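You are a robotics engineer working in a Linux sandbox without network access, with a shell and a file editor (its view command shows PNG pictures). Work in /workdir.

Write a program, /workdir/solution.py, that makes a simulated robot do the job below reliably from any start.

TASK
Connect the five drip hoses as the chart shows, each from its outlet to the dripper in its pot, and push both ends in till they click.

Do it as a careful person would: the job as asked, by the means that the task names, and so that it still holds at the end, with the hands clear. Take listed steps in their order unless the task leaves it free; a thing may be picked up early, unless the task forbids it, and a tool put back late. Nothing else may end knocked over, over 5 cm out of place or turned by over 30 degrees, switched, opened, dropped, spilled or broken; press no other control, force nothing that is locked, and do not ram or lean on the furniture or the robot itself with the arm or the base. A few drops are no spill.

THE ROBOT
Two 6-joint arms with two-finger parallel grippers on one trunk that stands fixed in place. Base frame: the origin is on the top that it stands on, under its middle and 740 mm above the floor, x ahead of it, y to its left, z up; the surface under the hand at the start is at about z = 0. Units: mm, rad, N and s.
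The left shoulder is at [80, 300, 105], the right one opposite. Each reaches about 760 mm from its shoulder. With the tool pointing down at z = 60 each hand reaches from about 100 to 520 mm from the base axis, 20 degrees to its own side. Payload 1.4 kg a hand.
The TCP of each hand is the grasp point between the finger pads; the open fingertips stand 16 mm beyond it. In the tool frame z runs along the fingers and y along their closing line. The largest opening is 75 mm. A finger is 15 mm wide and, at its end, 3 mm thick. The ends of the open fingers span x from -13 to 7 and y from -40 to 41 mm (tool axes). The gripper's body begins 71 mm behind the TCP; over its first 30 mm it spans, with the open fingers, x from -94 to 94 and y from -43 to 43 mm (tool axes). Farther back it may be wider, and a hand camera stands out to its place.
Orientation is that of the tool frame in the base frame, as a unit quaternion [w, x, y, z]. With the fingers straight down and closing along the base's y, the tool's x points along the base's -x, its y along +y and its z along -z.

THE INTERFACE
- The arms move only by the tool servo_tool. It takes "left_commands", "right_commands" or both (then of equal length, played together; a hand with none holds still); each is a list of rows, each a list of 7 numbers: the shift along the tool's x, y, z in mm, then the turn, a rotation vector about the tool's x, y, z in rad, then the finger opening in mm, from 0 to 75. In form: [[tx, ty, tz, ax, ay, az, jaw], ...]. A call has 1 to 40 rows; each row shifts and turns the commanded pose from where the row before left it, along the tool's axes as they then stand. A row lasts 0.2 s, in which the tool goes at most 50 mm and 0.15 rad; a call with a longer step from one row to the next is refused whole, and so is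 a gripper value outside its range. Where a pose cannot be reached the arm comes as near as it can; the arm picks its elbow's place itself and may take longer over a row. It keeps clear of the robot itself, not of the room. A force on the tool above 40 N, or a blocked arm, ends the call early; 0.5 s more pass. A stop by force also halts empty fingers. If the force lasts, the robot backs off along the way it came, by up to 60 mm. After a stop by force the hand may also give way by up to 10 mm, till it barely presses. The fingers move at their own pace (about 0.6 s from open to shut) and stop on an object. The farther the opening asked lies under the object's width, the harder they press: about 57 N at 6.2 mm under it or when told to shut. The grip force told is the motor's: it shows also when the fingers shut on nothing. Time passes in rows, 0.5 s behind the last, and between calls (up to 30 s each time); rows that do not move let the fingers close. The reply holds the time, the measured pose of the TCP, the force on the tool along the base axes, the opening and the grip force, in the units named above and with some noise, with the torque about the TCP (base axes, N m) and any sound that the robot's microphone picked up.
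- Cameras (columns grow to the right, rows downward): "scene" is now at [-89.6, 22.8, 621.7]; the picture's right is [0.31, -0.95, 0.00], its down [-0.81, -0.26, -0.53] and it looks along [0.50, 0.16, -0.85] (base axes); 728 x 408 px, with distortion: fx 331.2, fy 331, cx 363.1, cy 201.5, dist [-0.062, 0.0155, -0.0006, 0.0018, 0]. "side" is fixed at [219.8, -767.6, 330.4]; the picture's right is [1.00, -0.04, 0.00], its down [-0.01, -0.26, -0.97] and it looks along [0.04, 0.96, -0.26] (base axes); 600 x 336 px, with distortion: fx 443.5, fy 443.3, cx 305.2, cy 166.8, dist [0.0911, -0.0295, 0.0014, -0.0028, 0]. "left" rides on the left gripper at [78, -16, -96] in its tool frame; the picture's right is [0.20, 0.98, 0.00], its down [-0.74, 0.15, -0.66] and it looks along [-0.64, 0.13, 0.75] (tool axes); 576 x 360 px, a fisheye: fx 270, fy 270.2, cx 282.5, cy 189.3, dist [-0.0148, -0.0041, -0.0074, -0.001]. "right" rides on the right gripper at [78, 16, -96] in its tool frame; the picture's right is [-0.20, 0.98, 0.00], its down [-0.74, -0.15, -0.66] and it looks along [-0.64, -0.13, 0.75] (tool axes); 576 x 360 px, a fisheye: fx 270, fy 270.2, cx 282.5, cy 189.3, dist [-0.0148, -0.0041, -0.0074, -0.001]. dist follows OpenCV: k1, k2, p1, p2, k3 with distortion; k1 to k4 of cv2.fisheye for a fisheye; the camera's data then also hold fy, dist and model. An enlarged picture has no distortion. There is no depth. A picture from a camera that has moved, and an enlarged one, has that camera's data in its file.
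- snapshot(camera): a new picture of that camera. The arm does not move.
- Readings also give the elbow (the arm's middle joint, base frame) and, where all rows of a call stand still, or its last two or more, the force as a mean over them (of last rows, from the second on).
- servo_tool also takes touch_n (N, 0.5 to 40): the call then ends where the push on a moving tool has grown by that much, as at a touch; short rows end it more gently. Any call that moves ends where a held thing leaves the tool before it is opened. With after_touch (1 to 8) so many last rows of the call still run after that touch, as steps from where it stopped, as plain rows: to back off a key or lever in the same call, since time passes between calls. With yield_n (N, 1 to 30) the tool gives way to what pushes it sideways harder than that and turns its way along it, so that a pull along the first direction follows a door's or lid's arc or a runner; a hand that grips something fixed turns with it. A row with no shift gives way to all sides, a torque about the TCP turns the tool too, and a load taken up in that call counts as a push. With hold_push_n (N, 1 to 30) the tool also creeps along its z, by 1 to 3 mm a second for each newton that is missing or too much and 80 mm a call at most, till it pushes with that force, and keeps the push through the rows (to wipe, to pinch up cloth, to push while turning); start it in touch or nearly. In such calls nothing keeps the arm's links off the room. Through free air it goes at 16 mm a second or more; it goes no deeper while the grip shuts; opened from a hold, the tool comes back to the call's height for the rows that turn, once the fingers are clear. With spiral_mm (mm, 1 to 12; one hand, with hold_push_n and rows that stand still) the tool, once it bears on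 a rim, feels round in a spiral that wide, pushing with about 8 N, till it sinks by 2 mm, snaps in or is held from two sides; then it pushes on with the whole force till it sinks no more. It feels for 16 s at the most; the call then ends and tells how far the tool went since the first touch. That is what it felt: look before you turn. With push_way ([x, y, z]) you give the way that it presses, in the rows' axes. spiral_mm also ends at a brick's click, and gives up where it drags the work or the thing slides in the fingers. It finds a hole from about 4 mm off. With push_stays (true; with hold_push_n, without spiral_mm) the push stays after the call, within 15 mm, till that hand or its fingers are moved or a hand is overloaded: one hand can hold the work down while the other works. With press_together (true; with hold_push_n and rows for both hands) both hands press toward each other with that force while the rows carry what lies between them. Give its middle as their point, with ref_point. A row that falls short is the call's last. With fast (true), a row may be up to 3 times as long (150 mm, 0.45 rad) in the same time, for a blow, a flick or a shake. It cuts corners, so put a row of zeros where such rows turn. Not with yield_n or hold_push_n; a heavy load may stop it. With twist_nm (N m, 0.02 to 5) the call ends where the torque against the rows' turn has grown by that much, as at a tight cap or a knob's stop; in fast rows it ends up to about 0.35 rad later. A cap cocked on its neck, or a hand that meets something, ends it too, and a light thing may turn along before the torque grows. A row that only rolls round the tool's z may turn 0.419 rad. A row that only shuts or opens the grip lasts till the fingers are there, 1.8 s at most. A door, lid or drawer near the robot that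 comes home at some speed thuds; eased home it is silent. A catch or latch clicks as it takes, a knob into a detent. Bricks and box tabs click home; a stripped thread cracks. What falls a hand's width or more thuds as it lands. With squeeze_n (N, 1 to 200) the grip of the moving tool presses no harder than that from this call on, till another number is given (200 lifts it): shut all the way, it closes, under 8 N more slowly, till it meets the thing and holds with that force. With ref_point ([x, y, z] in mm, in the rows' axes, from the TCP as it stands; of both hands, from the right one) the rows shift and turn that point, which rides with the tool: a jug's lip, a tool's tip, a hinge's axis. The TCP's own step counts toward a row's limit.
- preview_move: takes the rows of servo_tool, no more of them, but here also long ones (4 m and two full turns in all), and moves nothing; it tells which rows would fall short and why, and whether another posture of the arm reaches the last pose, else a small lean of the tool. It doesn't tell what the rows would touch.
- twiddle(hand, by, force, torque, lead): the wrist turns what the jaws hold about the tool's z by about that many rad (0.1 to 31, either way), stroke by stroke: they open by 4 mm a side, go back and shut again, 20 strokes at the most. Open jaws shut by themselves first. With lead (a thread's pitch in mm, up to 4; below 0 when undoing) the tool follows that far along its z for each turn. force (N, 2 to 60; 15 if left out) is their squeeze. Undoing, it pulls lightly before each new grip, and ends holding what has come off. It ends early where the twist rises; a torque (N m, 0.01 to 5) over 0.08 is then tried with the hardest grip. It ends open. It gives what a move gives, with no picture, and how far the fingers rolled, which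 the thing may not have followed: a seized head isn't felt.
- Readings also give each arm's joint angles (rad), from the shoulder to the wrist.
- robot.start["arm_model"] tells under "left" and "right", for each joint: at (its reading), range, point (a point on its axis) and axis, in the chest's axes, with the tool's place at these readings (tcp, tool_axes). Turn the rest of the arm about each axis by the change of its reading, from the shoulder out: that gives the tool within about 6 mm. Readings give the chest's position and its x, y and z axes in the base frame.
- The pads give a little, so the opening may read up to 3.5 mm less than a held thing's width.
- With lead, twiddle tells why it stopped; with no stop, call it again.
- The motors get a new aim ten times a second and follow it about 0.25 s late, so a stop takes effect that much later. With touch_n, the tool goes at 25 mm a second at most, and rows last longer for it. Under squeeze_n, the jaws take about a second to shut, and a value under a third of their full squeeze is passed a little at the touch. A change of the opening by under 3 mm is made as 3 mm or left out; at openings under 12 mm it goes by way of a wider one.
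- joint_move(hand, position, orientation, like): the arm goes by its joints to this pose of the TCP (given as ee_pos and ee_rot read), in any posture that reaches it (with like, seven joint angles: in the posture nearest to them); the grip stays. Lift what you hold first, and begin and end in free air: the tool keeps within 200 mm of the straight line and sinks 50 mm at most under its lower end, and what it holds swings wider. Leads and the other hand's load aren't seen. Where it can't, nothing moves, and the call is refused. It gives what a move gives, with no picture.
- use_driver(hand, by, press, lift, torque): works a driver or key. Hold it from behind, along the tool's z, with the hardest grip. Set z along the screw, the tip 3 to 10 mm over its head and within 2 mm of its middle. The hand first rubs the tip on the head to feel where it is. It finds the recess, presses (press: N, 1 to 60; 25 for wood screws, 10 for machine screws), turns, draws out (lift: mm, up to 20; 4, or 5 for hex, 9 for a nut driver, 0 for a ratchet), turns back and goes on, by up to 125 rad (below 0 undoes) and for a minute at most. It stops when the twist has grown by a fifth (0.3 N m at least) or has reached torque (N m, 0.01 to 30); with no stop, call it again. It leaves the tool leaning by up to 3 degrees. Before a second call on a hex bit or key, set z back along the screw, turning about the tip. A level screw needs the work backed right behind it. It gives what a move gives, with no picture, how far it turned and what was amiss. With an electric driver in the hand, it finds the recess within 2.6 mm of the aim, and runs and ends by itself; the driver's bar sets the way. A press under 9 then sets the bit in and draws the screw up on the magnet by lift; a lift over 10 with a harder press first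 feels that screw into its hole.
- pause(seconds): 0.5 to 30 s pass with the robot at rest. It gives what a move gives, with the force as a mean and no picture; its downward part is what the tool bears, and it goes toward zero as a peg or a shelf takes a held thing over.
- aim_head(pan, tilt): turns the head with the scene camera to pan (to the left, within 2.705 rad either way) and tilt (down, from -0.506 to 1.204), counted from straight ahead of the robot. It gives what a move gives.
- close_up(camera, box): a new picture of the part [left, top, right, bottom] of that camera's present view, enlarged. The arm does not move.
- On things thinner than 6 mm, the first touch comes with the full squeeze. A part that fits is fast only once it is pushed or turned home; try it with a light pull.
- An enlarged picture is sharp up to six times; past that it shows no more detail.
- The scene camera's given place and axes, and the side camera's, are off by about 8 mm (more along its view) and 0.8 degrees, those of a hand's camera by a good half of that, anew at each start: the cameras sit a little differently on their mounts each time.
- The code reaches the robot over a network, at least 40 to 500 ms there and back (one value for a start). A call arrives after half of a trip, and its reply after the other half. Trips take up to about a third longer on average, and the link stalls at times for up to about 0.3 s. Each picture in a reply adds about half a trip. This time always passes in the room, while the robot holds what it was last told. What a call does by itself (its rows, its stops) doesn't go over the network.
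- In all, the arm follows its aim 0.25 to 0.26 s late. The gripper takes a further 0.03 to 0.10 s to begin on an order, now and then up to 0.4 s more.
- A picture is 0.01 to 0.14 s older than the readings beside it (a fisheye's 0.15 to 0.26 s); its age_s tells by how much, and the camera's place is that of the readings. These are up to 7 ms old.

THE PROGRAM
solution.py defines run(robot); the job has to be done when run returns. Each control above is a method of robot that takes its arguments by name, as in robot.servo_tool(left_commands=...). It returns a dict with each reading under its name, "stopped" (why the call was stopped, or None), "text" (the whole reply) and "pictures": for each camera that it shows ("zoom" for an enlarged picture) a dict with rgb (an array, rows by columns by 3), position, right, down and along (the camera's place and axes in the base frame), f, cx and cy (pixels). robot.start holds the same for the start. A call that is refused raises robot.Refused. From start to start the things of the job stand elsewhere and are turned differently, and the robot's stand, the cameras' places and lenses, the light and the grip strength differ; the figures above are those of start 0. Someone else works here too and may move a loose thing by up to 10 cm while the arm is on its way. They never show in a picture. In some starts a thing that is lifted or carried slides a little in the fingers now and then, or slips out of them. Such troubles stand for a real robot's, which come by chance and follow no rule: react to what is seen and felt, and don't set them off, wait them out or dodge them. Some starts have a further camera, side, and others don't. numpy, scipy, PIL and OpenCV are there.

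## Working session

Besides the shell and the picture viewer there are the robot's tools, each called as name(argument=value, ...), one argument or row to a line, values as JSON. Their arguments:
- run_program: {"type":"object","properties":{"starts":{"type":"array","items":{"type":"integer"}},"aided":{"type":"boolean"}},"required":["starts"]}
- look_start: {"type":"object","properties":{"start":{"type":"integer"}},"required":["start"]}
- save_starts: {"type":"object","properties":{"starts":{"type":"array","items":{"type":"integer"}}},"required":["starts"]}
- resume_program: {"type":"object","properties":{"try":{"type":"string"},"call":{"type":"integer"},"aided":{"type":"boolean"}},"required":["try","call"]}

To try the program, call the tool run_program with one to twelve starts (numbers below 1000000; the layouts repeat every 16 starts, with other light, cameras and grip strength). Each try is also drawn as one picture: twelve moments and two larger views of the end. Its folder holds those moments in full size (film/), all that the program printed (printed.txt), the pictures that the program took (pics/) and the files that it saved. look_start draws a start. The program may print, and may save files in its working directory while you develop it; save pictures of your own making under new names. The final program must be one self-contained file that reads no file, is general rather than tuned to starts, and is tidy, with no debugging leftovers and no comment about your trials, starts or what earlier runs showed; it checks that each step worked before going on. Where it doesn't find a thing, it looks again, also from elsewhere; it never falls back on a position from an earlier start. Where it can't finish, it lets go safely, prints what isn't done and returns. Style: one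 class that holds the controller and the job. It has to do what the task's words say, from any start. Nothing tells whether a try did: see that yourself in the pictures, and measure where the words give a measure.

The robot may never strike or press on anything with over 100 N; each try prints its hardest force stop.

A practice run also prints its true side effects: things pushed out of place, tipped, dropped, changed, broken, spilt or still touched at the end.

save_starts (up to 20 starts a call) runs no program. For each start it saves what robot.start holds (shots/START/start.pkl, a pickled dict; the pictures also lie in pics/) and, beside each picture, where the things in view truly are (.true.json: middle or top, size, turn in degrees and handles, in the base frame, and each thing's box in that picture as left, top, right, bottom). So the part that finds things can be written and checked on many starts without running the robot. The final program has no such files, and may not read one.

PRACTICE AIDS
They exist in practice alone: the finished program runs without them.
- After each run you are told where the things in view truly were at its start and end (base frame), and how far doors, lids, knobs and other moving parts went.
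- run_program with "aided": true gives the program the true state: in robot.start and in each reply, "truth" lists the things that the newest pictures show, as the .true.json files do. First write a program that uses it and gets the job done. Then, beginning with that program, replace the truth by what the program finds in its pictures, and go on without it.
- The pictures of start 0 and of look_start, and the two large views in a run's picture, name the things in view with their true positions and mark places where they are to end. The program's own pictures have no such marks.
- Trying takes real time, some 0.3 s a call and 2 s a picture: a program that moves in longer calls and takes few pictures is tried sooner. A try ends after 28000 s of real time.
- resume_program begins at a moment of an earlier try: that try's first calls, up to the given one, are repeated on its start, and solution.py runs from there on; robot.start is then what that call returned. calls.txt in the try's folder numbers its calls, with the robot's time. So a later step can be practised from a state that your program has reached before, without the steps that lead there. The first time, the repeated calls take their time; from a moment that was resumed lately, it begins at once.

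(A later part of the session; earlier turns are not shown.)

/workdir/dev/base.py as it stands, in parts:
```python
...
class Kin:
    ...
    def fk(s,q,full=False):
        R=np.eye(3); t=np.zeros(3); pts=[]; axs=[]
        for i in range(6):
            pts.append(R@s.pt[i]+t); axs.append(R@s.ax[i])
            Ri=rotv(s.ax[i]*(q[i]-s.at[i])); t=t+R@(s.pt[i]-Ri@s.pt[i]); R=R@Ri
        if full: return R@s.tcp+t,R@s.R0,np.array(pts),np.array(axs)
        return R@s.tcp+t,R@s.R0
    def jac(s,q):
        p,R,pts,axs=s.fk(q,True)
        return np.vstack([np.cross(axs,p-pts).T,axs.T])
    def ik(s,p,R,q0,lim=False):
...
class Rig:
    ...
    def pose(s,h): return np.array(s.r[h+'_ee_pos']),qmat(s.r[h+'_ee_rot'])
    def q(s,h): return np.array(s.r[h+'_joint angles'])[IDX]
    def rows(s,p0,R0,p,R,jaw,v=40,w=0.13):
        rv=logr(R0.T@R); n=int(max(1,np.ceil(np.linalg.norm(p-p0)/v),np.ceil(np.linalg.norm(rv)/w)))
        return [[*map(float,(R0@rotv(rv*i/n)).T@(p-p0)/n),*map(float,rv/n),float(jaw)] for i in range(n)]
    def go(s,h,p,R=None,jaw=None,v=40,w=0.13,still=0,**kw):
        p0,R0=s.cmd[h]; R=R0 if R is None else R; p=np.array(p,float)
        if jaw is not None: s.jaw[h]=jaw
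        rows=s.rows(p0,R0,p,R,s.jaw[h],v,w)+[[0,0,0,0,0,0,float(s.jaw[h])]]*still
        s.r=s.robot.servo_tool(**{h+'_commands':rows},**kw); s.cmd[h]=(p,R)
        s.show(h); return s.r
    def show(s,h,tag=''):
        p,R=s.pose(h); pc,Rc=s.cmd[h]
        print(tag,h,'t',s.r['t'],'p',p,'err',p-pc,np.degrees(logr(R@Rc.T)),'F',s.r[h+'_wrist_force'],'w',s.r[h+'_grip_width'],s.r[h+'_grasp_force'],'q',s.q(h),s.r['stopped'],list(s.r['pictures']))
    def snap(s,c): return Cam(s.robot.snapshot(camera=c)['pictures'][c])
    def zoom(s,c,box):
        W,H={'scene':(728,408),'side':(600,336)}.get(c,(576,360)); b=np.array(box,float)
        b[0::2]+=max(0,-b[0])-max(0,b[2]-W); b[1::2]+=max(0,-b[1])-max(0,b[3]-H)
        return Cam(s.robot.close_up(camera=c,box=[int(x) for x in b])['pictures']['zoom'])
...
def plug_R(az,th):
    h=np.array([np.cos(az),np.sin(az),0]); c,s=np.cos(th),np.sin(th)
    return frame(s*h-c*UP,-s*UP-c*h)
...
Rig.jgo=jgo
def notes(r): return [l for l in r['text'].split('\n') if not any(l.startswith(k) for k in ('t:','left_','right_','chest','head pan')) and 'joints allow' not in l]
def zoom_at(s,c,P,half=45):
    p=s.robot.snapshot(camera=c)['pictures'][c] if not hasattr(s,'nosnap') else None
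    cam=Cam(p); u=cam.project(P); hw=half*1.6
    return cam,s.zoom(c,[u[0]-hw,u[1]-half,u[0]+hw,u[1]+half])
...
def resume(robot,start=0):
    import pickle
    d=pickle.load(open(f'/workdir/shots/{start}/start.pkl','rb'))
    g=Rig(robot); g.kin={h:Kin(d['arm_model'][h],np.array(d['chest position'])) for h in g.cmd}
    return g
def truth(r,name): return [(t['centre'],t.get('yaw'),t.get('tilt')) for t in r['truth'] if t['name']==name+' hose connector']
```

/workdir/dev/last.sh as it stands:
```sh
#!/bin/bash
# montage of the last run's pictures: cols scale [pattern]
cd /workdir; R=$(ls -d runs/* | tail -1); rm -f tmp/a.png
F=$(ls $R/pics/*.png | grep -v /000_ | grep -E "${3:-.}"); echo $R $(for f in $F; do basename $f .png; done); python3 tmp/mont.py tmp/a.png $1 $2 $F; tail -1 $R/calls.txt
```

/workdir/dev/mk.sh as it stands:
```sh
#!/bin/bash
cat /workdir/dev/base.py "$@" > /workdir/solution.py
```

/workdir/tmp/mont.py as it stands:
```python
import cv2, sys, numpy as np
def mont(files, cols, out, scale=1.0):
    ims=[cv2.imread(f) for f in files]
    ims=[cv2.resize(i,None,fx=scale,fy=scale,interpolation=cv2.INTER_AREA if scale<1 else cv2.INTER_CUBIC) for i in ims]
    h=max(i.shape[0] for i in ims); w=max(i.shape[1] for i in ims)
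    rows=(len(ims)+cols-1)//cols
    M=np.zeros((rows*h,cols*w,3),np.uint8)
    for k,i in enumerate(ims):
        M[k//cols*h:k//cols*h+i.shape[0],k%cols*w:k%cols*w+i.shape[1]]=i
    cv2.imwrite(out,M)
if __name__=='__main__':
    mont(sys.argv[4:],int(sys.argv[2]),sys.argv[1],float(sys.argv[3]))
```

run_program(
  starts=[0],
  aided=true,
)

```text
start 0: the program ran to its end; ended at 105 s after 64 calls; force stops 3, the hardest at 45 N; side effects: none; picture: runs/011_start0/film.png
truly, at the start (base frame, mm): green drip hose middle [222.0, 130.0, 3.0]; green hose connector middle [216.0, 356.0, 6.0], turned -179.0 degrees; green hose connector middle [226.0, -96.0, 6.0], turned -172.0 degrees; black drip hose middle [290.0, 157.0, 3.0]; black hose connector middle [266.0, 382.0, 6.0], turned -175.0 degrees; black hose connector middle [313.0, -69.0, 6.0], turned -175.0 degrees; white drip hose middle [122.0, 111.0, 3.0]; white hose connector middle [154.0, 335.0, 6.0], turned 171.0 degrees; white hose connector middle [90.0, -114.0, 6.0], turned 172.0 degrees; brown drip hose middle [288.0, 37.0, 3.0]; brown hose connector middle [268.0, 263.0, 6.0], turned -175.0 degrees; brown hose connector middle [308.0, -188.0, 6.0], turned -175.0 degrees; grey drip hose middle [196.0, 32.0, 3.0]; grey hose connector middle [122.0, 246.0, 6.0], turned -89.0 degrees; grey hose connector middle [262.0, -184.0, 6.0], turned -164.0 degrees; red orchid pot middle [406.0, 342.0, 74.0], turned -89.0 degrees
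truly, at the end (base frame, mm): green drip hose middle [222.0, 130.0, 3.0]; green hose connector middle [216.0, 356.0, 6.0], turned -179.0 degrees; green hose connector middle [226.0, -96.0, 6.0], turned -172.0 degrees; black drip hose middle [290.0, 157.0, 3.0]; black hose connector middle [266.0, 382.0, 6.0], turned -175.0 degrees; black hose connector middle [313.0, -69.0, 6.0], turned -175.0 degrees; white drip hose middle [122.0, 111.0, 3.0]; white hose connector middle [154.0, 335.0, 6.0], turned 171.0 degrees; white hose connector middle [90.0, -114.0, 6.0], turned 172.0 degrees; brown drip hose middle [288.0, 37.0, 3.0]; brown hose connector middle [268.0, 263.0, 6.0], turned -175.0 degrees; brown hose connector middle [308.0, -188.0, 6.0], turned -175.0 degrees; grey drip hose middle [196.0, 32.0, 3.0]; grey hose connector middle [122.0, 246.0, 6.0], turned -89.0 degrees; grey hose connector middle [262.0, -184.0, 6.0], turned -164.0 degrees; red orchid pot middle [406.0, 342.0, 74.0], turned -89.0 degrees
9.49  -6.94] tau [ 0.47 -0.8  -0.6   0.03 -0.09  0.02] F [-0.4, 1.9, 3.2] fkerr [ 0.3  -0.27 -0.67  0.96  1.94 -0.4 ]
 right t 84.1 p [ 351.1 -400.2   18.3] err [ 1.1 -0.2 13.3] [-0.45 -0.33 -0.32] F [-2.2, 2.6, 12.0] w 0.0 0.0 q [-0.16  0.02  2.29  0.49  2.09  0.95] None []
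5 dq [ -4.35  26.83  30.18 -54.11  -9.21  -6.95] tau [ 0.53 -2.76 -1.92  0.19  0.14 -0.05] F [-2.5, 2.9, 11.1] fkerr [ 0.28  2.24 -2.29  1.61  1.66  1.6 ]
 right t 86.8 p [ 350.8 -400.3   17.6] err [ 0.8 -0.3 22.6] [-0.8 -0.4  0.2] F [-3.8, 5.9, 19.6] w 0.0 0.0 q [-0.16  0.02  2.29  0.47  2.1   0.94] None []
-5 dq [ -6.47  54.4   42.21 -86.6  -12.98   1.73] tau [ 0.96 -4.75 -3.25  0.3   0.21 -0.09] F [-4.6, 5.1, 19.0] fkerr [ 0.4   0.39  0.48  0.58 -0.56  0.91]
 right t 89.5 p [ 350.  -400.5   15.2] err [ 0.  -0.5 30.2] [-1.56 -0.24  0.63] F [-8.4, 7.0, 25.3] w 0.0 0.1 q [-0.15  0.02  2.31  0.46  2.11  0.94] None []
-15 dq [ -12.     76.54   51.91 -117.47  -24.42    8.55] tau [ 1.21 -6.48 -4.01  0.71  0.49 -0.23] F [-7.8, 7.1, 26.5] fkerr [-1.06 -0.08 -0.9   1.46 -1.13  0.09]
 right t 92.5 p [ 348.3 -400.    18.6] err [-1.7  0.  48.6] [-2.76  0.49  1.44] F [-2.1, 2.4, 4.1] w 0.0 0.1 q [-0.14  0.01  2.31  0.47  2.13  0.93] stopped in row 3 (right hand): the force on the tool passed its limit at 43 N (the readings are from after the stop); the commanded pose is now the measured one []
-30 dq [ -25.41  129.32   79.68 -197.41  -45.65   18.71] tau [ 0.74 -1.4  -0.96  0.11 -0.08 -0.02] F [-1.2, 3.1, 5.7] fkerr [ 0.35  0.3  -0.1  -0.31 -0.9  -0.07]
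 right t 95.5 p [ 348.5 -399.8   17.5] err [-1.5  0.2 62.5] [-2.77  0.4   1.73] F [-4.2, 5.4, 17.5] w 0.0 0.1 q [-0.14  0.01  2.31  0.46  2.13  0.92] None []
-45 dq [ -26.08  171.87  102.62 -264.68  -45.72   23.39] tau [ 1.12 -4.45 -2.95  0.37  0.23 -0.13] F [-4.7, 5.6, 18.1] fkerr [ 1.02  2.23 -2.06  3.47  1.18  2.25]
 right t 99.0 p [ 346.3 -399.8   22.6] err [-3.7  0.2 37.6] [-2.53  1.34  1.55] F [-0.8, 0.6, -2.2] w 0.0 0.0 q [-0.14  0.01  2.29  0.51  2.13  0.92] None []
-15 dq [ -23.42   90.39   71.05 -166.35  -43.33   22.4 ] tau [ 0.24  0.4   0.5   0.14 -0.15 -0.  ] F [-0.3, 0.9, -1.4] fkerr [-0.64  0.09 -1.01 -0.72 -1.21 -0.76]
 right t 103.6 p [ 348.2 -398.2   77.5] err [-1.8  1.8 37.5] [-2.32  1.15  1.37] F [-0.2, 0.3, -2.2] w 0.0 0.1 q [-0.14 -0.07  2.13  0.75  2.13  0.93] None []
40 dq [ -29.95   48.46  103.58 -159.43  -44.98   10.75] tau [ 0.04  0.46  0.49  0.08 -0.1  -0.03] F [0.0, 0.0, -1.7] fkerr [ 0.89 -0.16 -0.94 -0.05  2.43  0.88]
```

```bash
cd /workdir; R=$(ls -d runs/* | tail -1); grep -E 'dq|stopped' $R/printed.txt | sed 's/  */ /g' | cut -c1-150 | head -14; python3 - <<E
import pickle,numpy as np
L=pickle.load(open('$R/k.pkl','rb'))
dq=np.array([l[0]-l[1] for l in L]); tau=np.array([l[3] for l in L])
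for j in range(6):
    A=np.c_[dq[:,j],np.ones(len(dq))]; x,res,_,_=np.linalg.lstsq(A,tau[:,j],rcond=None); print(j,x,np.std(A@x-tau[:,j]),dq[:,j].min(),dq[:,j].max())
E
```

```text
free dq [ -7.96 7.57 10.59 -9.48 -15. -6.15] tau [ 0.16 -0.44 -0.55 -0.17 -0.1 0.02] F [0.4, 0.4, 1.5] fkerr [ 1.3 -0.6 -1.24 -0.09 1.73 1.09]
30 dq [ -5.53 8.88 6.48 -6.98 -13.63 -4.13] tau [ 0.03 -0.29 -0.29 -0.05 -0.03 0.08] F [0.0, 0.3, 1.1] fkerr [ 0.88 -0.81 1.79 -2.59 1.36 1.06]
15 dq [ -5.78 12.37 7.1 -11.02 -13.76 -4.39] tau [ 0.19 -1.07 -0.8 -0.05 -0.09 0.07] F [-0.9, 1.0, 4.1] fkerr [ 1.12 -1.65 2.04 -2.03 1.5 1.27]
5 dq [ -5.25 36.09 26.58 -53.01 -10.57 -2.85] tau [-0.16 -3.49 -2.24 0.01 -0.05 0.04] F [-5.1, 0.8, 13.3] fkerr [-1.41 -1.08 0.44 -0.21 -1.69 -0.27]
-5 dq [ -1.75 66.62 36.03 -83.68 -2.91 -4.69] tau [-0.24 -5.3 -2.95 0.3 -0.13 0.07] F [-9.5, 1.6, 20.7] fkerr [-0.91 -0.13 -0.61 0.58 -0.35 1.56]
-15 dq [ -1.67 90.87 43.17 -116.01 0.83 -5.7 ] tau [-0.41 -7.31 -3.39 0.81 -0.21 0.12] F [-15.6, 2.5, 29.3] fkerr [ 1.01 -0.74 0.13 1.38 0.91 2.57]
 right t 21.4 p [ 379.4 -380.3 19.7] err [-0.6 -0.3 49.7] [-0.07 -1.25 -0.14] F [-1.4, 0.1, 2.1] w 0.0 0.5 q [-0.3 -0.04 2.39 0.18 1.4 -0.24] stopped 
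-30 dq [ 4.49 153.37 75.85 -205.82 5.88 -1.66] tau [-0.33 -1.19 -0.59 0.15 0.11 0.01] F [-2.7, -0.3, 4.9] fkerr [-0.15 -0.25 -0.77 1.44 -2.14 -0.47]
-45 dq [ 3.5 203.81 94.02 -271.95 3.93 -2.27] tau [-0.44 -5.13 -2.96 0.17 0. 0.01] F [-9.2, 0.9, 19.9] fkerr [ 0.84 1.09 -0.92 1.76 -0.19 -0.86]
-15 dq [ 3.01 114.66 64.53 -176.94 3.06 -2.34] tau [-0.1 0.55 0.45 0.07 0.12 -0.04] F [0.4, -0.4, -2.0] fkerr [ 1.33 0.51 -0.18 1.23 0.68 -0.79]
40 dq [ 1.49 75.15 93.27 -161.59 0.71 -5.66] tau [-0.15 0.44 0.43 0.06 0.09 -0.05] F [0.1, -0.6, -1.6] fkerr [ 2.85 -0.91 -1.37 0.24 3.03 2.53]
free dq [-0.87 5.92 11.92 -8.78 9.84 -6.16] tau [-0.09 -0.39 -0.5 -0.03 0.21 0.03] F [0.2, -0.3, 1.9] fkerr [-0.36 -0.41 -0.56 0.57 0.4 1.56]
30 dq [-2.86 9.55 4.42 -7.52 9.95 -2.91] tau [-0.07 -0.12 -0.09 0.11 0.1 0.01] F [-0.2, -0.1, 1.0] fkerr [ 0.64 -1.79 2.68 -1.67 0.3 -1.68]
15 dq [ -1.98 11.56 8.06 -11.66 8.23 -3.16] tau [ 0.29 -0.74 -0.63 0.13 0.11 0.03] F [-0.6, 1.6, 4.0] fkerr [ 0.75 -2.67 1.76 -2.36 0.03 -1.43]
0 [-18.34581057   0.15651787] 0.708458525191122 -0.05445455816384575 0.004490854988901449
1 [-12.75564106  -1.11541732] 2.1771068441930583 0.0037947297495967147 0.20380808469554074
2 [-0.09695612 -1.26717701] 1.4226265675040737 0.004421859639128112 0.11265595072278911
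3 [-0.93311294  0.1255157 ] 0.3552384907378813 -0.30378707612135836 -0.0069750202208408996
4 [-1.28207763  0.07415365] 0.26059745945896234 -0.07804070284212283 0.009952490102151268
5 [-2.54503379e+00 -1.28396221e-03] 0.06767658980534982 -0.03420772725229426 0.023388671622564083
```

```bash
cd /workdir; R=$(ls -d runs/* | tail -1); python3 - <<E
import pickle,numpy as np
np.set_printoptions(precision=2,suppress=True,linewidth=150)
L=pickle.load(open('$R/k.pkl','rb'))
L=[l for i,l in enumerate(L) if i%10<6]
dq=np.array([l[0]-l[1] for l in L]); tau=np.array([l[3] for l in L])
for j in range(6):
    A=np.c_[dq[:,j],np.ones(len(dq))]; x,res,_,_=np.linalg.lstsq(A,tau[:,j],rcond=None); print(j,x,np.std(A@x-tau[:,j]).round(2),dq[:,j].min().round(3),dq[:,j].max().round(3))
print(np.c_[dq[:,3]*1000,tau[:,3],dq[:,4]*1000,tau[:,4],dq[:,5]*1000,tau[:,5]])
E
```

```text
0 [-106.87   -0.25] 0.3 -0.032 -0.001
1 [-82.35   0.12] 0.36 0.004 0.091
2 [-77.2    0.15] 0.25 0.004 0.056
3 [-8.37 -0.13] 0.18 -0.147 -0.007
4 [-13.19   0.01] 0.23 -0.041 0.01
5 [-15.11  -0.05] 0.05 -0.016 0.009
[[  -9.48   -0.17  -15.     -0.1    -6.15    0.02]
 [  -6.98   -0.05  -13.63   -0.03   -4.13    0.08]
 [ -11.02   -0.05  -13.76   -0.09   -4.39    0.07]
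 [ -53.01    0.01  -10.57   -0.05   -2.85    0.04]
 [ -83.68    0.3    -2.91   -0.13   -4.69    0.07]
 [-116.01    0.81    0.83   -0.21   -5.7     0.12]
 [  -8.78   -0.03    9.84    0.21   -6.16    0.03]
 [  -7.52    0.11    9.95    0.1    -2.91    0.01]
 [ -11.66    0.13    8.23    0.11   -3.16    0.03]
 [ -57.45    0.61   -7.3     0.22   -6.77    0.06]
 [-101.98    0.96  -24.24    0.87   -5.07    0.07]
 [-146.89    1.42  -40.77    0.71  -15.64    0.19]
 [  -9.11   -0.16   -9.21   -0.05   -8.09    0.04]
 [ -14.17    0.09   -7.45    0.14   -6.24   -0.04]
 [ -11.43    0.03   -9.49   -0.09   -6.94    0.02]
 [ -54.11    0.19   -9.21    0.14   -6.95   -0.05]
 [ -86.6     0.3   -12.98    0.21    1.73   -0.09]
 [-117.47    0.71  -24.42    0.49    8.55   -0.23]]
```

```bash
cd /workdir; cat >> dev/base.py <<'E'
KP=np.array([80,80,80,10,10,10.])
def qfit(s,h):
    return s.kin[h].ik(*s.pose(h),s.q(h))[0]
def qgo(s,h,qs,still=0,**kw):
    k=s.kin[h]; P=[s.cmd[h]]+[k.fk(q) for q in qs]; rows=[]
    for (a,A),(b,B) in zip(P,P[1:]): rows+=s.rows(a,A,b,B,s.jaw[h])
    s.r=s.robot.servo_tool(**{h+'_commands':rows+[[0,0,0,0,0,0,float(s.jaw[h])]]*still},**kw); s.cmd[h]=P[-1]
Rig.qfit=qfit; Rig.qgo=qgo
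def conn(r,name,near):
    T=truth(r,name); return min(T,key=lambda t:np.linalg.norm(np.array(t[0])-near))
E
cat > dev/e4.py <<'E'
def run(robot):
    g=resume(robot); h='right'; k=g.kin[h]; g.jaw[h]=0
    g.r=robot.pause(seconds=0.5)
    R=plug_R(np.radians(30),np.radians(62)); g.cmd[h]=(np.array([374,22,85.])-12*np.array([.866,.5,0]),R)
    H=np.array([373,28.5,67.])
    DB=np.array([6,7,7,11,11,6])/1000
    p=g.pose(h)[0]
    for i in range(4):
        c=np.array(conn(g.r,'brown',H)[0]); p=g.pose(h)[0]+H-c
        qt,_=k.ik(p,R,g.q(h))
        g.qgo(h,[qt+DB*a for a in (2.2,-1.9,1.6,-1.4,1.2,-1.05,0.9,-0.7,0)],still=1); g.show(h); print(conn(g.r,'brown',H),(g.qfit(h)-qt)*1000)
    g.zoom_at(h,p+[10,5,-25],30)
    for dz in (3,6,9,12):
        qt,_=k.ik(p-[0,0,dz],R,g.q(h))
        g.qgo(h,[qt+DB*a for a in (1.2,-1.05,0.9,-0.7,0)],still=1); g.show(h); print(conn(g.r,'brown',H),(g.qfit(h)-qt)*1000,notes(g.r))
    g.zoom_at(h,p+[10,5,-25],30)
    hd=np.array([.866,.5,0])
    for F in (2,4,6,8,10,12,14,16,18,20,22,24,26,28):
        qt,_=k.ik(np.r_[p[:2],g.pose(h)[0][2]],R,g.q(h))
        J=k.jac(qt); f=np.array([0,0,-F]); tau=J.T@np.r_[f/1000,np.cross(12*hd,f)/1000]
        g.qgo(h,[qt+tau/KP],still=2); g.show(h,F); print(conn(g.r,'brown',H),(g.qfit(h)-qt)*1000,notes(g.r))
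        if notes(g.r): break
    g.zoom_at(h,p+[10,5,-25],30); g.snap('side')
E
dev/mk.sh dev/e4.py
```

```text
(no output)
```

resume_program(
  try="008_start0",
  call=26,
  aided=true,
)

```text
start 0: the program ran to its end; ended at 56 s after 23 calls; force stops 0; side effects: dl brown hose b is still touched; picture: runs/012_start0/film.png
truly, at the start (base frame, mm): green drip hose middle [222.0, 130.0, 3.0]; green hose connector middle [216.0, 356.0, 6.0], turned -179.0 degrees; green hose connector middle [226.0, -96.0, 6.0], turned -172.0 degrees; black drip hose middle [290.0, 157.0, 3.0]; black hose connector middle [266.0, 382.0, 6.0], turned -175.0 degrees; black hose connector middle [313.0, -69.0, 6.0], turned -175.0 degrees; white drip hose middle [122.0, 111.0, 3.0]; white hose connector middle [154.0, 335.0, 6.0], turned 171.0 degrees; white hose connector middle [90.0, -114.0, 6.0], turned 172.0 degrees; brown drip hose middle [288.0, 37.0, 3.0]; brown hose connector middle [268.0, 263.0, 6.0], turned -175.0 degrees; brown hose connector middle [308.0, -188.0, 6.0], turned -175.0 degrees; grey drip hose middle [196.0, 32.0, 3.0]; grey hose connector middle [122.0, 246.0, 6.0], turned -89.0 degrees; grey hose connector middle [262.0, -184.0, 6.0], turned -164.0 degrees; red orchid pot middle [406.0, 342.0, 74.0], turned -89.0 degrees
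truly, at the end (base frame, mm): green drip hose middle [222.0, 130.0, 3.0]; green hose connector middle [216.0, 356.0, 6.0], turned -179.0 degrees; green hose connector middle [226.0, -96.0, 6.0], turned -172.0 degrees; black drip hose middle [290.0, 157.0, 3.0]; black hose connector middle [266.0, 382.0, 6.0], turned -174.0 degrees; black hose connector middle [313.0, -69.0, 6.0], turned -174.0 degrees; white drip hose middle [122.0, 111.0, 3.0]; white hose connector middle [154.0, 335.0, 6.0], turned 171.0 degrees; white hose connector middle [90.0, -114.0, 6.0], turned 172.0 degrees; brown drip hose middle [335.0, 124.0, 48.0]; brown hose connector middle [267.0, 264.0, 6.0], turned 161.0 degrees; brown hose connector middle [375.0, 30.0, 58.0], turned -149.0 degrees; grey drip hose middle [196.0, 32.0, 3.0]; grey hose connector middle [122.0, 246.0, 6.0], turned -89.0 degrees; grey hose connector middle [262.0, -184.0, 6.0], turned -164.0 degrees; drip manifold middle [369.0, 70.0, 22.0], turned -93.0 degrees
  0.02] F [-0.5, 0.8, 0.4] w 11.0 57.2 q [ 0.94  0.1   2.26 -0.27  1.94  0.21] None []
([374.0, 28.0, 64.0], -149.0, 3) [-0.94 -4.57 -4.16  3.53 -1.42 -0.03] []
 right t 43.3 p [362.5  28.7  79.7] err [2.1 2.1 4.7] [ 0.84 -0.31  0.08] F [-0.2, 0.9, 0.5] w 11.0 57.2 q [ 0.94  0.11  2.27 -0.29  1.94  0.21] None []
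([375.0, 30.0, 63.0], -149.0, 2) [-3.38 -3.05 -7.05 -4.46 -6.15  1.38] []
 right t 45.2 p [362.4  28.6  79.1] err [2.  2.  7.1] [ 0.93 -0.66  0.06] F [-1.1, -0.5, 3.1] w 11.0 57.5 q [ 0.94  0.11  2.27 -0.31  1.94  0.21] None []
([375.0, 30.0, 62.0], -149.0, 2) [-1.81 -9.24 -6.04 -5.   -2.55 -1.21] []
2 right t 46.9 p [361.5  28.7  78.7] err [ 7.21  8.99 14.79] [ 3.58 -2.66 -0.06] F [2.0, 2.1, -0.4] w 11.0 57.1 q [ 0.94  0.11  2.27 -0.31  1.93  0.21] None []
([375.0, 30.0, 62.0], -149.0, 2) [ -1.01   5.86  10.97 -36.06  -5.18  -0.83] []
4 right t 48.2 p [361.1  28.9  77.9] err [13.33 16.66 28.99] [ 6.06 -4.46 -0.22] F [1.9, 3.2, 1.1] w 11.0 57.0 q [ 0.94  0.11  2.27 -0.3   1.93  0.21] None []
([375.0, 30.0, 62.0], -149.0, 2) [ -1.47   6.45   6.63 -26.34  -8.87   0.7 ] []
6 right t 49.5 p [360.2  29.2  76.8] err [19.39 25.02 42.62] [ 8.58 -6.45 -0.41] F [1.5, 2.1, 4.9] w 11.0 56.8 q [ 0.94  0.12  2.27 -0.3   1.93  0.21] None []
([375.0, 30.0, 62.0], -149.0, 2) [  0.45   6.31   5.58 -21.92  -8.93   1.84] []
8 right t 50.7 p [360.  29.  75.] err [26.53 33.4  55.21] [11.02 -8.36 -0.48] F [0.6, 1.8, 6.3] w 11.0 57.1 q [ 0.94  0.12  2.27 -0.3   1.93  0.21] None []
([375.0, 30.0, 61.0], -149.0, 2) [ -1.05   6.78   4.14 -16.75 -13.78   0.31] []
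10 right t 52.0 p [359.3  28.7  72.6] err [33.57 42.22 67.15] [ 13.26 -10.19  -0.75] F [1.9, 1.8, 8.8] w 11.0 57.2 q [ 0.94  0.12  2.27 -0.29  1.93  0.21] None []
([375.0, 30.0, 60.0], -149.0, 2) [ -0.09   6.86  -0.71  -3.01 -13.13   1.94] []
12 right t 53.2 p [359.   28.6  70.6] err [41.4  51.79 79.27] [ 15.69 -12.19  -1.02] F [0.9, 1.7, 10.7] w 11.0 56.8 q [ 0.94  0.13  2.28 -0.3   1.92  0.21] None []
([375.0, 30.0, 59.0], -149.0, 2) [  0.32   5.53  -4.56   6.29 -12.82   3.1 ] []
14 right t 55.0 p [360.9  30.4  75. ] err [51.75 63.69 96.62] [ 18.94 -15.37  -1.48] F [0.3, -0.7, 1.1] w 11.0 57.2 q [ 0.95  0.12  2.28 -0.32  1.94  0.21] stopped in row 3 (right hand): the arm was blocked; the commanded pose is now the measured one []
([375.0, 30.0, 58.0], -149.0, 2) [ 3.03 -1.13 -8.53 -3.63 -2.65  1.41] ['stops so far: 1', 'stopped in row 3 (right hand): the arm was blocked; the commanded pose is now the measured one']
```

```bash
cd /workdir; dev/last.sh 4 0.7 'zoom|side'; head -16 $(ls -d runs/* | tail -1)/printed.txt | sed 's/  */ /g' | cut -c1-130
```

```text
runs/012_start0 031_side 040_zoom 047_zoom 058_zoom 059_side
49 55.7 s snapshot
 right t 28.9 p [360.6 24.3 81.7] err [ 0.2 -2.9 -2.1] [-0.26 0.04 -0.14] F [0.0, -1.2, 0.2] w 11.0 57.3 q [ 0.94 0.1 2.26 -0.26 1
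([374.0, 24.0, 64.0], -150.0, 3) [-4.19 -2.1 9.49 -4.34 -0.56 -2.82]
 right t 31.6 p [358.5 27.5 83.4] err [-1.06 -1.29 -1.31] [-0.28 0.14 -0.12] F [-1.2, -1.2, -1.0] w 11.0 56.9 q [ 0.95 0.1 2.25 -0
([372.0, 28.0, 66.0], -149.0, 3) [ 1.41 -1.74 3.6 3.97 3.49 1.11]
 right t 34.3 p [359.4 28.1 83. ] err [-0.1 0.11 -1.41] [-0.09 0.19 -0.01] F [-0.7, 0.6, 0.2] w 11.0 57.0 q [ 0.95 0.1 2.25 -0.25 
([372.0, 30.0, 66.0], -149.0, 3) [-0.17 3.49 -0.68 1. -0.96 1.63]
 right t 37.0 p [360.6 26.2 81.7] err [ 0.21 -0.4 -2.3 ] [-0.24 0.15 0.03] F [-0.2, -0.1, -0.8] w 11.0 57.3 q [ 0.94 0.1 2.26 -0.2
([373.0, 27.0, 64.0], -149.0, 3) [-1.3 5.02 1.14 -1.68 -1.41 -1.33]
 right t 39.3 p [361.2 25.9 81.9] err [ 0.8 -0.7 0.9] [ 0.07 -0.03 0.04] F [0.7, -0.4, 1.1] w 11.0 56.8 q [ 0.94 0.1 2.26 -0.27 1.
([374.0, 27.0, 65.0], -149.0, 3) [-3.63 -2.68 0.1 0.51 -3.95 -2.12] []
 right t 41.3 p [361. 27.1 80.9] err [0.62 0.52 2.89] [ 0.26 -0.14 0.02] F [-0.5, 0.8, 0.4] w 11.0 57.2 q [ 0.94 0.1 2.26 -0.27 1.
([374.0, 28.0, 64.0], -149.0, 3) [-0.94 -4.57 -4.16 3.53 -1.42 -0.03] []
 right t 43.3 p [362.5 28.7 79.7] err [2.1 2.1 4.7] [ 0.84 -0.31 0.08] F [-0.2, 0.9, 0.5] w 11.0 57.2 q [ 0.94 0.11 2.27 -0.29 1.9
([375.0, 30.0, 63.0], -149.0, 2) [-3.38 -3.05 -7.05 -4.46 -6.15 1.38] []
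 right t 45.2 p [362.4 28.6 79.1] err [2. 2. 7.1] [ 0.93 -0.66 0.06] F [-1.1, -0.5, 3.1] w 11.0 57.5 q [ 0.94 0.11 2.27 -0.31 1.94
([375.0, 30.0, 62.0], -149.0, 2) [-1.81 -9.24 -6.04 -5. -2.55 -1.21] []
```

View /workdir/tmp/a.png

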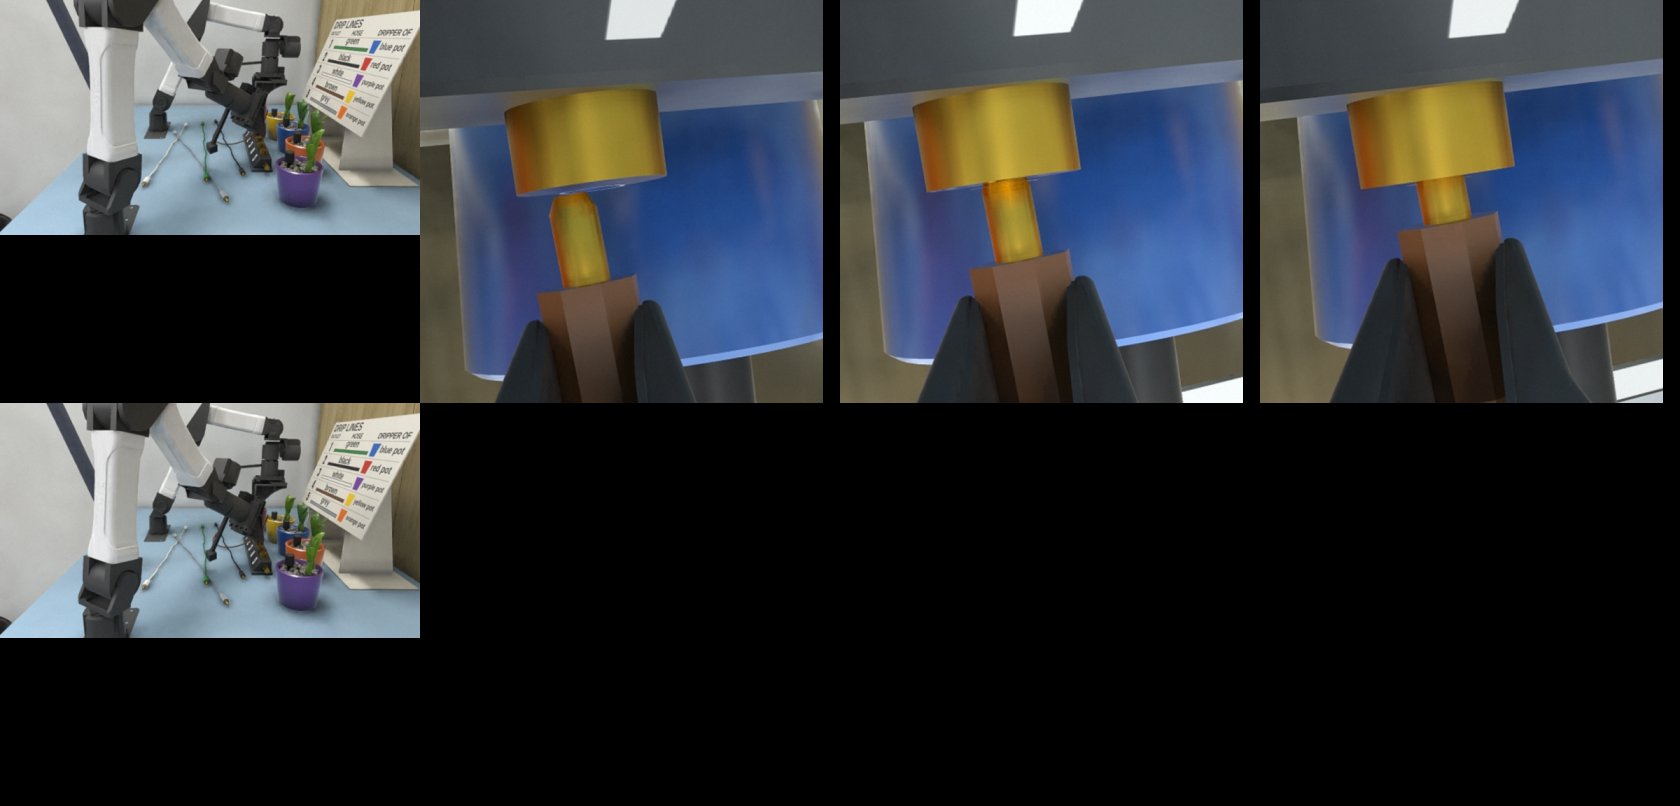

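```bash
cd /workdir; cat > dev/e4.py <<'E'
def run(robot):
    g=resume(robot); h='right'; k=g.kin[h]; g.jaw[h]=0
    G=np.array([0.5,0,13.5]); p,R=g.pose(h); C=p+R@G; H=np.array([375,30,58.])
    g.go(h,p,R,jaw=26,still=3); print(conn(g.r,'brown',H)); g.zoom_at(h,C,45)
    az=np.radians(30)
    for th in (45,28):
        R=plug_R(az,np.radians(th)); g.go(h,C-R@G,R,w=0.08,still=2); print(conn(g.r,'brown',H)); g.zoom_at(h,C,45)
    g.snap('side'); g.snap('scene')
    g.go(h,g.cmd[h][0],jaw=0,still=4); print(conn(g.r,'brown',H)); g.zoom_at(h,C,45)
    p,R=g.pose(h)
    for F in range(8,40,2):
        qt,_=k.ik(np.r_[p[:2],g.pose(h)[0][2]],R,g.q(h))
        J=k.jac(qt); f=np.array([0,0,-F]); tau=J.T@np.r_[f/1000,np.cross(R@G,f)/1000]
        g.qgo(h,[qt+tau/KP],still=2); print(F,g.pose(h)[0],g.r[h+'_wrist_force'],conn(g.r,'brown',H),(tau/KP)[1:5],notes(g.r))
        if notes(g.r): break
    print(list(g.r))
    g.zoom_at(h,C,45); g.snap('side')
E
dev/mk.sh dev/e4.py
```

```text
(no output)
```

resume_program(
  try="012_start0",
  call=49,
  aided=true,
)

```text
start 0: the program ran to its end; ended at 68 s after 18 calls; force stops 0; side effects: dl brown hose b is still touched; dl brown hose is still touched; picture: runs/013_start0/film.png
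truly, at the start (base frame, mm): green drip hose middle [222.0, 130.0, 3.0]; green hose connector middle [216.0, 356.0, 6.0], turned -179.0 degrees; green hose connector middle [226.0, -96.0, 6.0], turned -172.0 degrees; black drip hose middle [290.0, 157.0, 3.0]; black hose connector middle [266.0, 382.0, 6.0], turned -175.0 degrees; black hose connector middle [313.0, -69.0, 6.0], turned -175.0 degrees; white drip hose middle [122.0, 111.0, 3.0]; white hose connector middle [154.0, 335.0, 6.0], turned 171.0 degrees; white hose connector middle [90.0, -114.0, 6.0], turned 172.0 degrees; brown drip hose middle [288.0, 37.0, 3.0]; brown hose connector middle [268.0, 263.0, 6.0], turned -175.0 degrees; brown hose connector middle [308.0, -188.0, 6.0], turned -175.0 degrees; grey drip hose middle [196.0, 32.0, 3.0]; grey hose connector middle [122.0, 246.0, 6.0], turned -89.0 degrees; grey hose connector middle [262.0, -184.0, 6.0], turned -164.0 degrees; red orchid pot middle [406.0, 342.0, 74.0], turned -89.0 degrees
truly, at the end (base frame, mm): green drip hose middle [222.0, 130.0, 3.0]; green hose connector middle [216.0, 356.0, 6.0], turned -179.0 degrees; green hose connector middle [226.0, -96.0, 6.0], turned -172.0 degrees; black drip hose middle [290.0, 157.0, 3.0]; black hose connector middle [266.0, 382.0, 6.0], turned -174.0 degrees; black hose connector middle [313.0, -69.0, 6.0], turned -174.0 degrees; white drip hose middle [122.0, 111.0, 3.0]; white hose connector middle [154.0, 335.0, 6.0], turned 171.0 degrees; white hose connector middle [90.0, -114.0, 6.0], turned 172.0 degrees; brown drip hose middle [338.0, 123.0, 48.0]; brown hose connector middle [267.0, 264.0, 6.0], turned 161.0 degrees; brown hose connector middle [375.0, 31.0, 58.0], turned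 -150.0 degrees; grey drip hose middle [196.0, 32.0, 3.0]; grey hose connector middle [122.0, 246.0, 6.0], turned -89.0 degrees; grey hose connector middle [262.0, -184.0, 6.0], turned -164.0 degrees; drip manifold middle [369.0, 70.0, 22.0], turned -93.0 degrees
 right t 57.5 p [360.2  29.6  73.9] err [-0.7 -0.6 -0.9] [-0.31  0.18 -0.01] F [-1.4, -0.3, 0.1] w 25.8 0.1 q [ 0.95  0.12  2.28 -0.31  1.93  0.21] None []
([375.0, 30.0, 58.0], -149.0, 2)
 right t 59.9 p [358.9  29.5  73. ] err [-4.16 -2.1  -5.06] [-0.84  0.31  0.57] F [-2.5, -2.5, -0.5] w 25.8 0.1 q [0.91 0.22 1.93 0.25 1.83 0.27] None []
([375.0, 30.0, 58.0], -149.0, 2)
 right t 62.2 p [361.9  31.3  76.1] err [-4.02 -1.95 -4.22] [-1.05  0.22  0.74] F [-2.1, -3.7, -1.8] w 25.8 0.0 q [0.86 0.43 1.51 0.74 1.73 0.29] None []
([375.0, 30.0, 58.0], -149.0, 2)
 right t 64.9 p [362.8  30.4  76.8] err [-3.12 -2.85 -3.52] [-1.19  0.44  0.59] F [-0.7, -1.2, 1.4] w 11.0 57.4 q [0.86 0.44 1.5  0.76 1.73 0.29] None []
([375.0, 31.0, 58.0], -150.0, 4)
8 [360.7  31.2  75. ] [0.9, 1.6, 9.9] ([375.0, 31.0, 58.0], -150.0, 3) [ 0.04  0.03  0.06 -0.01] ['stops so far: 1']
['stopped', 'text', 't', 'left_ee_pos', 'left_ee_rot', 'left_wrist_force', 'left_mean force', 'left_ft_torque', 'left_grip_width', 'left_grasp_force', 'left_joint angles', 'left_elbow', 'right_ee_pos', 'right_ee_rot', 'right_wrist_force', 'right_mean force', 'right_ft_torque', 'right_grip_width', 'right_grasp_force', 'right_joint angles', 'right_elbow', "right joints allow a turn about the tool's z of", 'chest position', 'chest axes', 'head pan, tilt', 'stops so far', 'truth', 'pictures']
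```

```bash
cd /workdir; dev/last.sh 4 0.7 'zoom|side|scene'; head -10 $(ls -d runs/* | tail -1)/printed.txt | sed 's/  */ /g' | cut -c1-130
```

```text
runs/013_start0 060_side 063_zoom 067_zoom 070_zoom 071_side 072_scene 075_zoom 078_zoom 079_side
67 67.4 s snapshot
 right t 57.5 p [360.2 29.6 73.9] err [-0.7 -0.6 -0.9] [-0.31 0.18 -0.01] F [-1.4, -0.3, 0.1] w 25.8 0.1 q [ 0.95 0.12 2.28 -0.31 
([375.0, 30.0, 58.0], -149.0, 2)
 right t 59.9 p [358.9 29.5 73. ] err [-4.16 -2.1 -5.06] [-0.84 0.31 0.57] F [-2.5, -2.5, -0.5] w 25.8 0.1 q [0.91 0.22 1.93 0.25 
([375.0, 30.0, 58.0], -149.0, 2)
 right t 62.2 p [361.9 31.3 76.1] err [-4.02 -1.95 -4.22] [-1.05 0.22 0.74] F [-2.1, -3.7, -1.8] w 25.8 0.0 q [0.86 0.43 1.51 0.74
([375.0, 30.0, 58.0], -149.0, 2)
 right t 64.9 p [362.8 30.4 76.8] err [-3.12 -2.85 -3.52] [-1.19 0.44 0.59] F [-0.7, -1.2, 1.4] w 11.0 57.4 q [0.86 0.44 1.5 0.76 
([375.0, 31.0, 58.0], -150.0, 4)
8 [360.7 31.2 75. ] [0.9, 1.6, 9.9] ([375.0, 31.0, 58.0], -150.0, 3) [ 0.04 0.03 0.06 -0.01] ['stops so far: 1']
['stopped', 'text', 't', 'left_ee_pos', 'left_ee_rot', 'left_wrist_force', 'left_mean force', 'left_ft_torque', 'left_grip_width',
```

View /workdir/tmp/a.png

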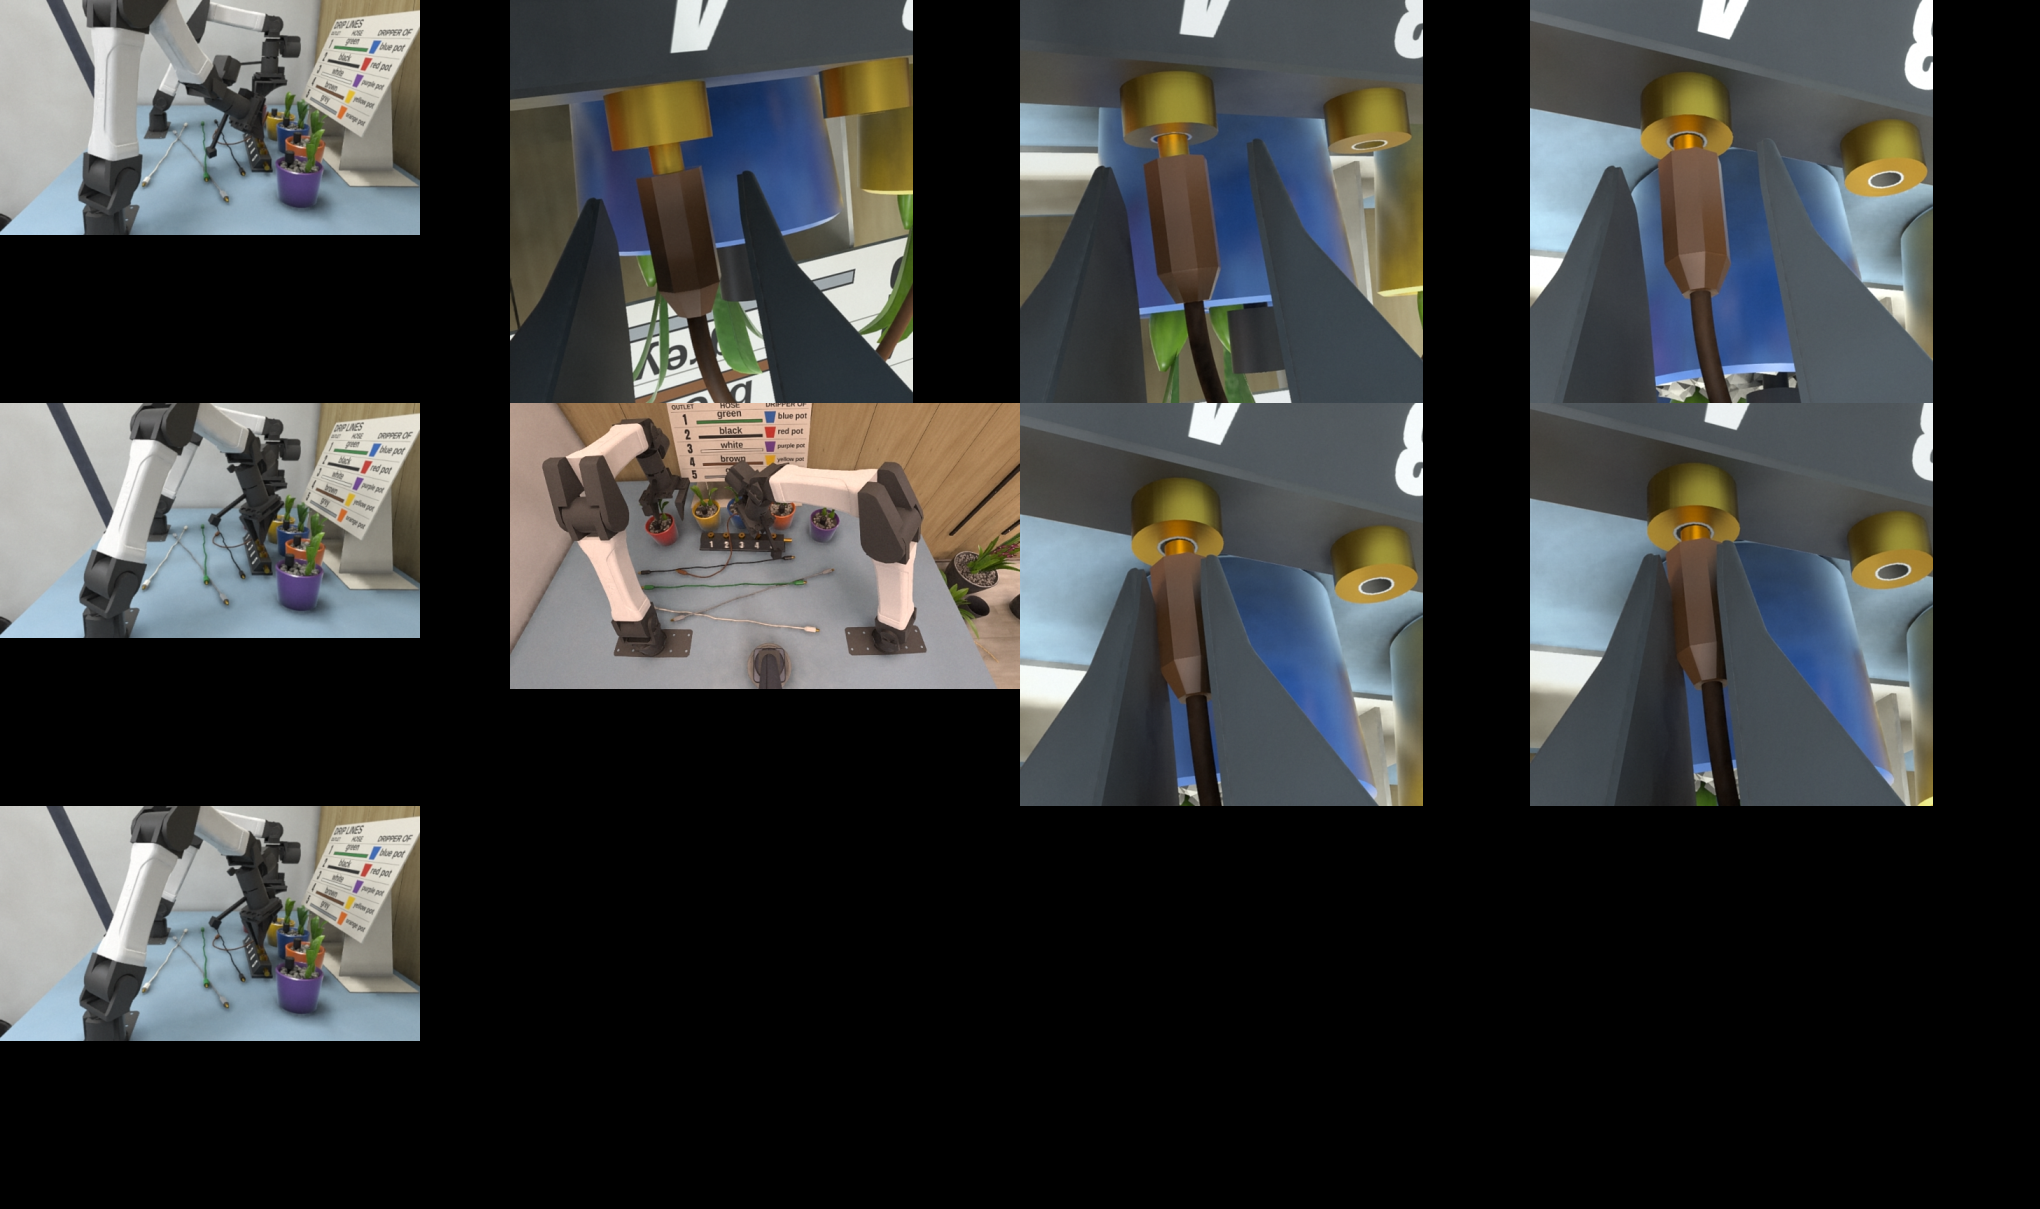

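```bash
cd /workdir; sed -i "s/'chest','head pan'))/'chest','head pan','stops so'))/" dev/base.py; cat > dev/e4.py <<'E'
def run(robot):
    g=resume(robot); h='right'; k=g.kin[h]; g.jaw[h]=0
    G=np.array([0.5,0,13.5]); p,R=g.pose(h); C=p+R@G; H=np.array([375,30,58.])
    qt=g.qfit(h); J=k.jac(qt); f=np.array([0,0,-9]); g.cmd[h]=k.fk(qt+J.T@np.r_[f/1000,np.cross(R@G,f)/1000]/KP)
    for F in range(10,40,2):
        qt,_=k.ik(np.r_[p[:2],g.pose(h)[0][2]],R,g.q(h))
        J=k.jac(qt); f=np.array([0,0,-F]); tau=J.T@np.r_[f/1000,np.cross(R@G,f)/1000]
        g.qgo(h,[qt+tau/KP],still=2); print(F,g.pose(h)[0],g.r[h+'_wrist_force'],conn(g.r,'brown',H),(tau/KP)[1:5],notes(g.r))
        if notes(g.r): break
    print(list(g.r)[-6:])
    g.zoom_at(h,C,45); g.snap('side')
    g.qgo(h,[g.qfit(h)],still=1);g.qgo(h,[g.qfit(h)],still=1)
    g.go(h,g.cmd[h][0],jaw=30,still=3);  print(conn(g.r,'brown',H)); g.zoom_at(h,C,45)
    g.go(h,g.cmd[h][0]+[-60,-35,50],still=1); g.snap(h)
    g.go(h,g.cmd[h][0]+[-60,-200,30],still=1); g.snap('side'); g.zoom('scene',[180,100,520,300])
E
dev/mk.sh dev/e4.py
```

```text
(no output)
```

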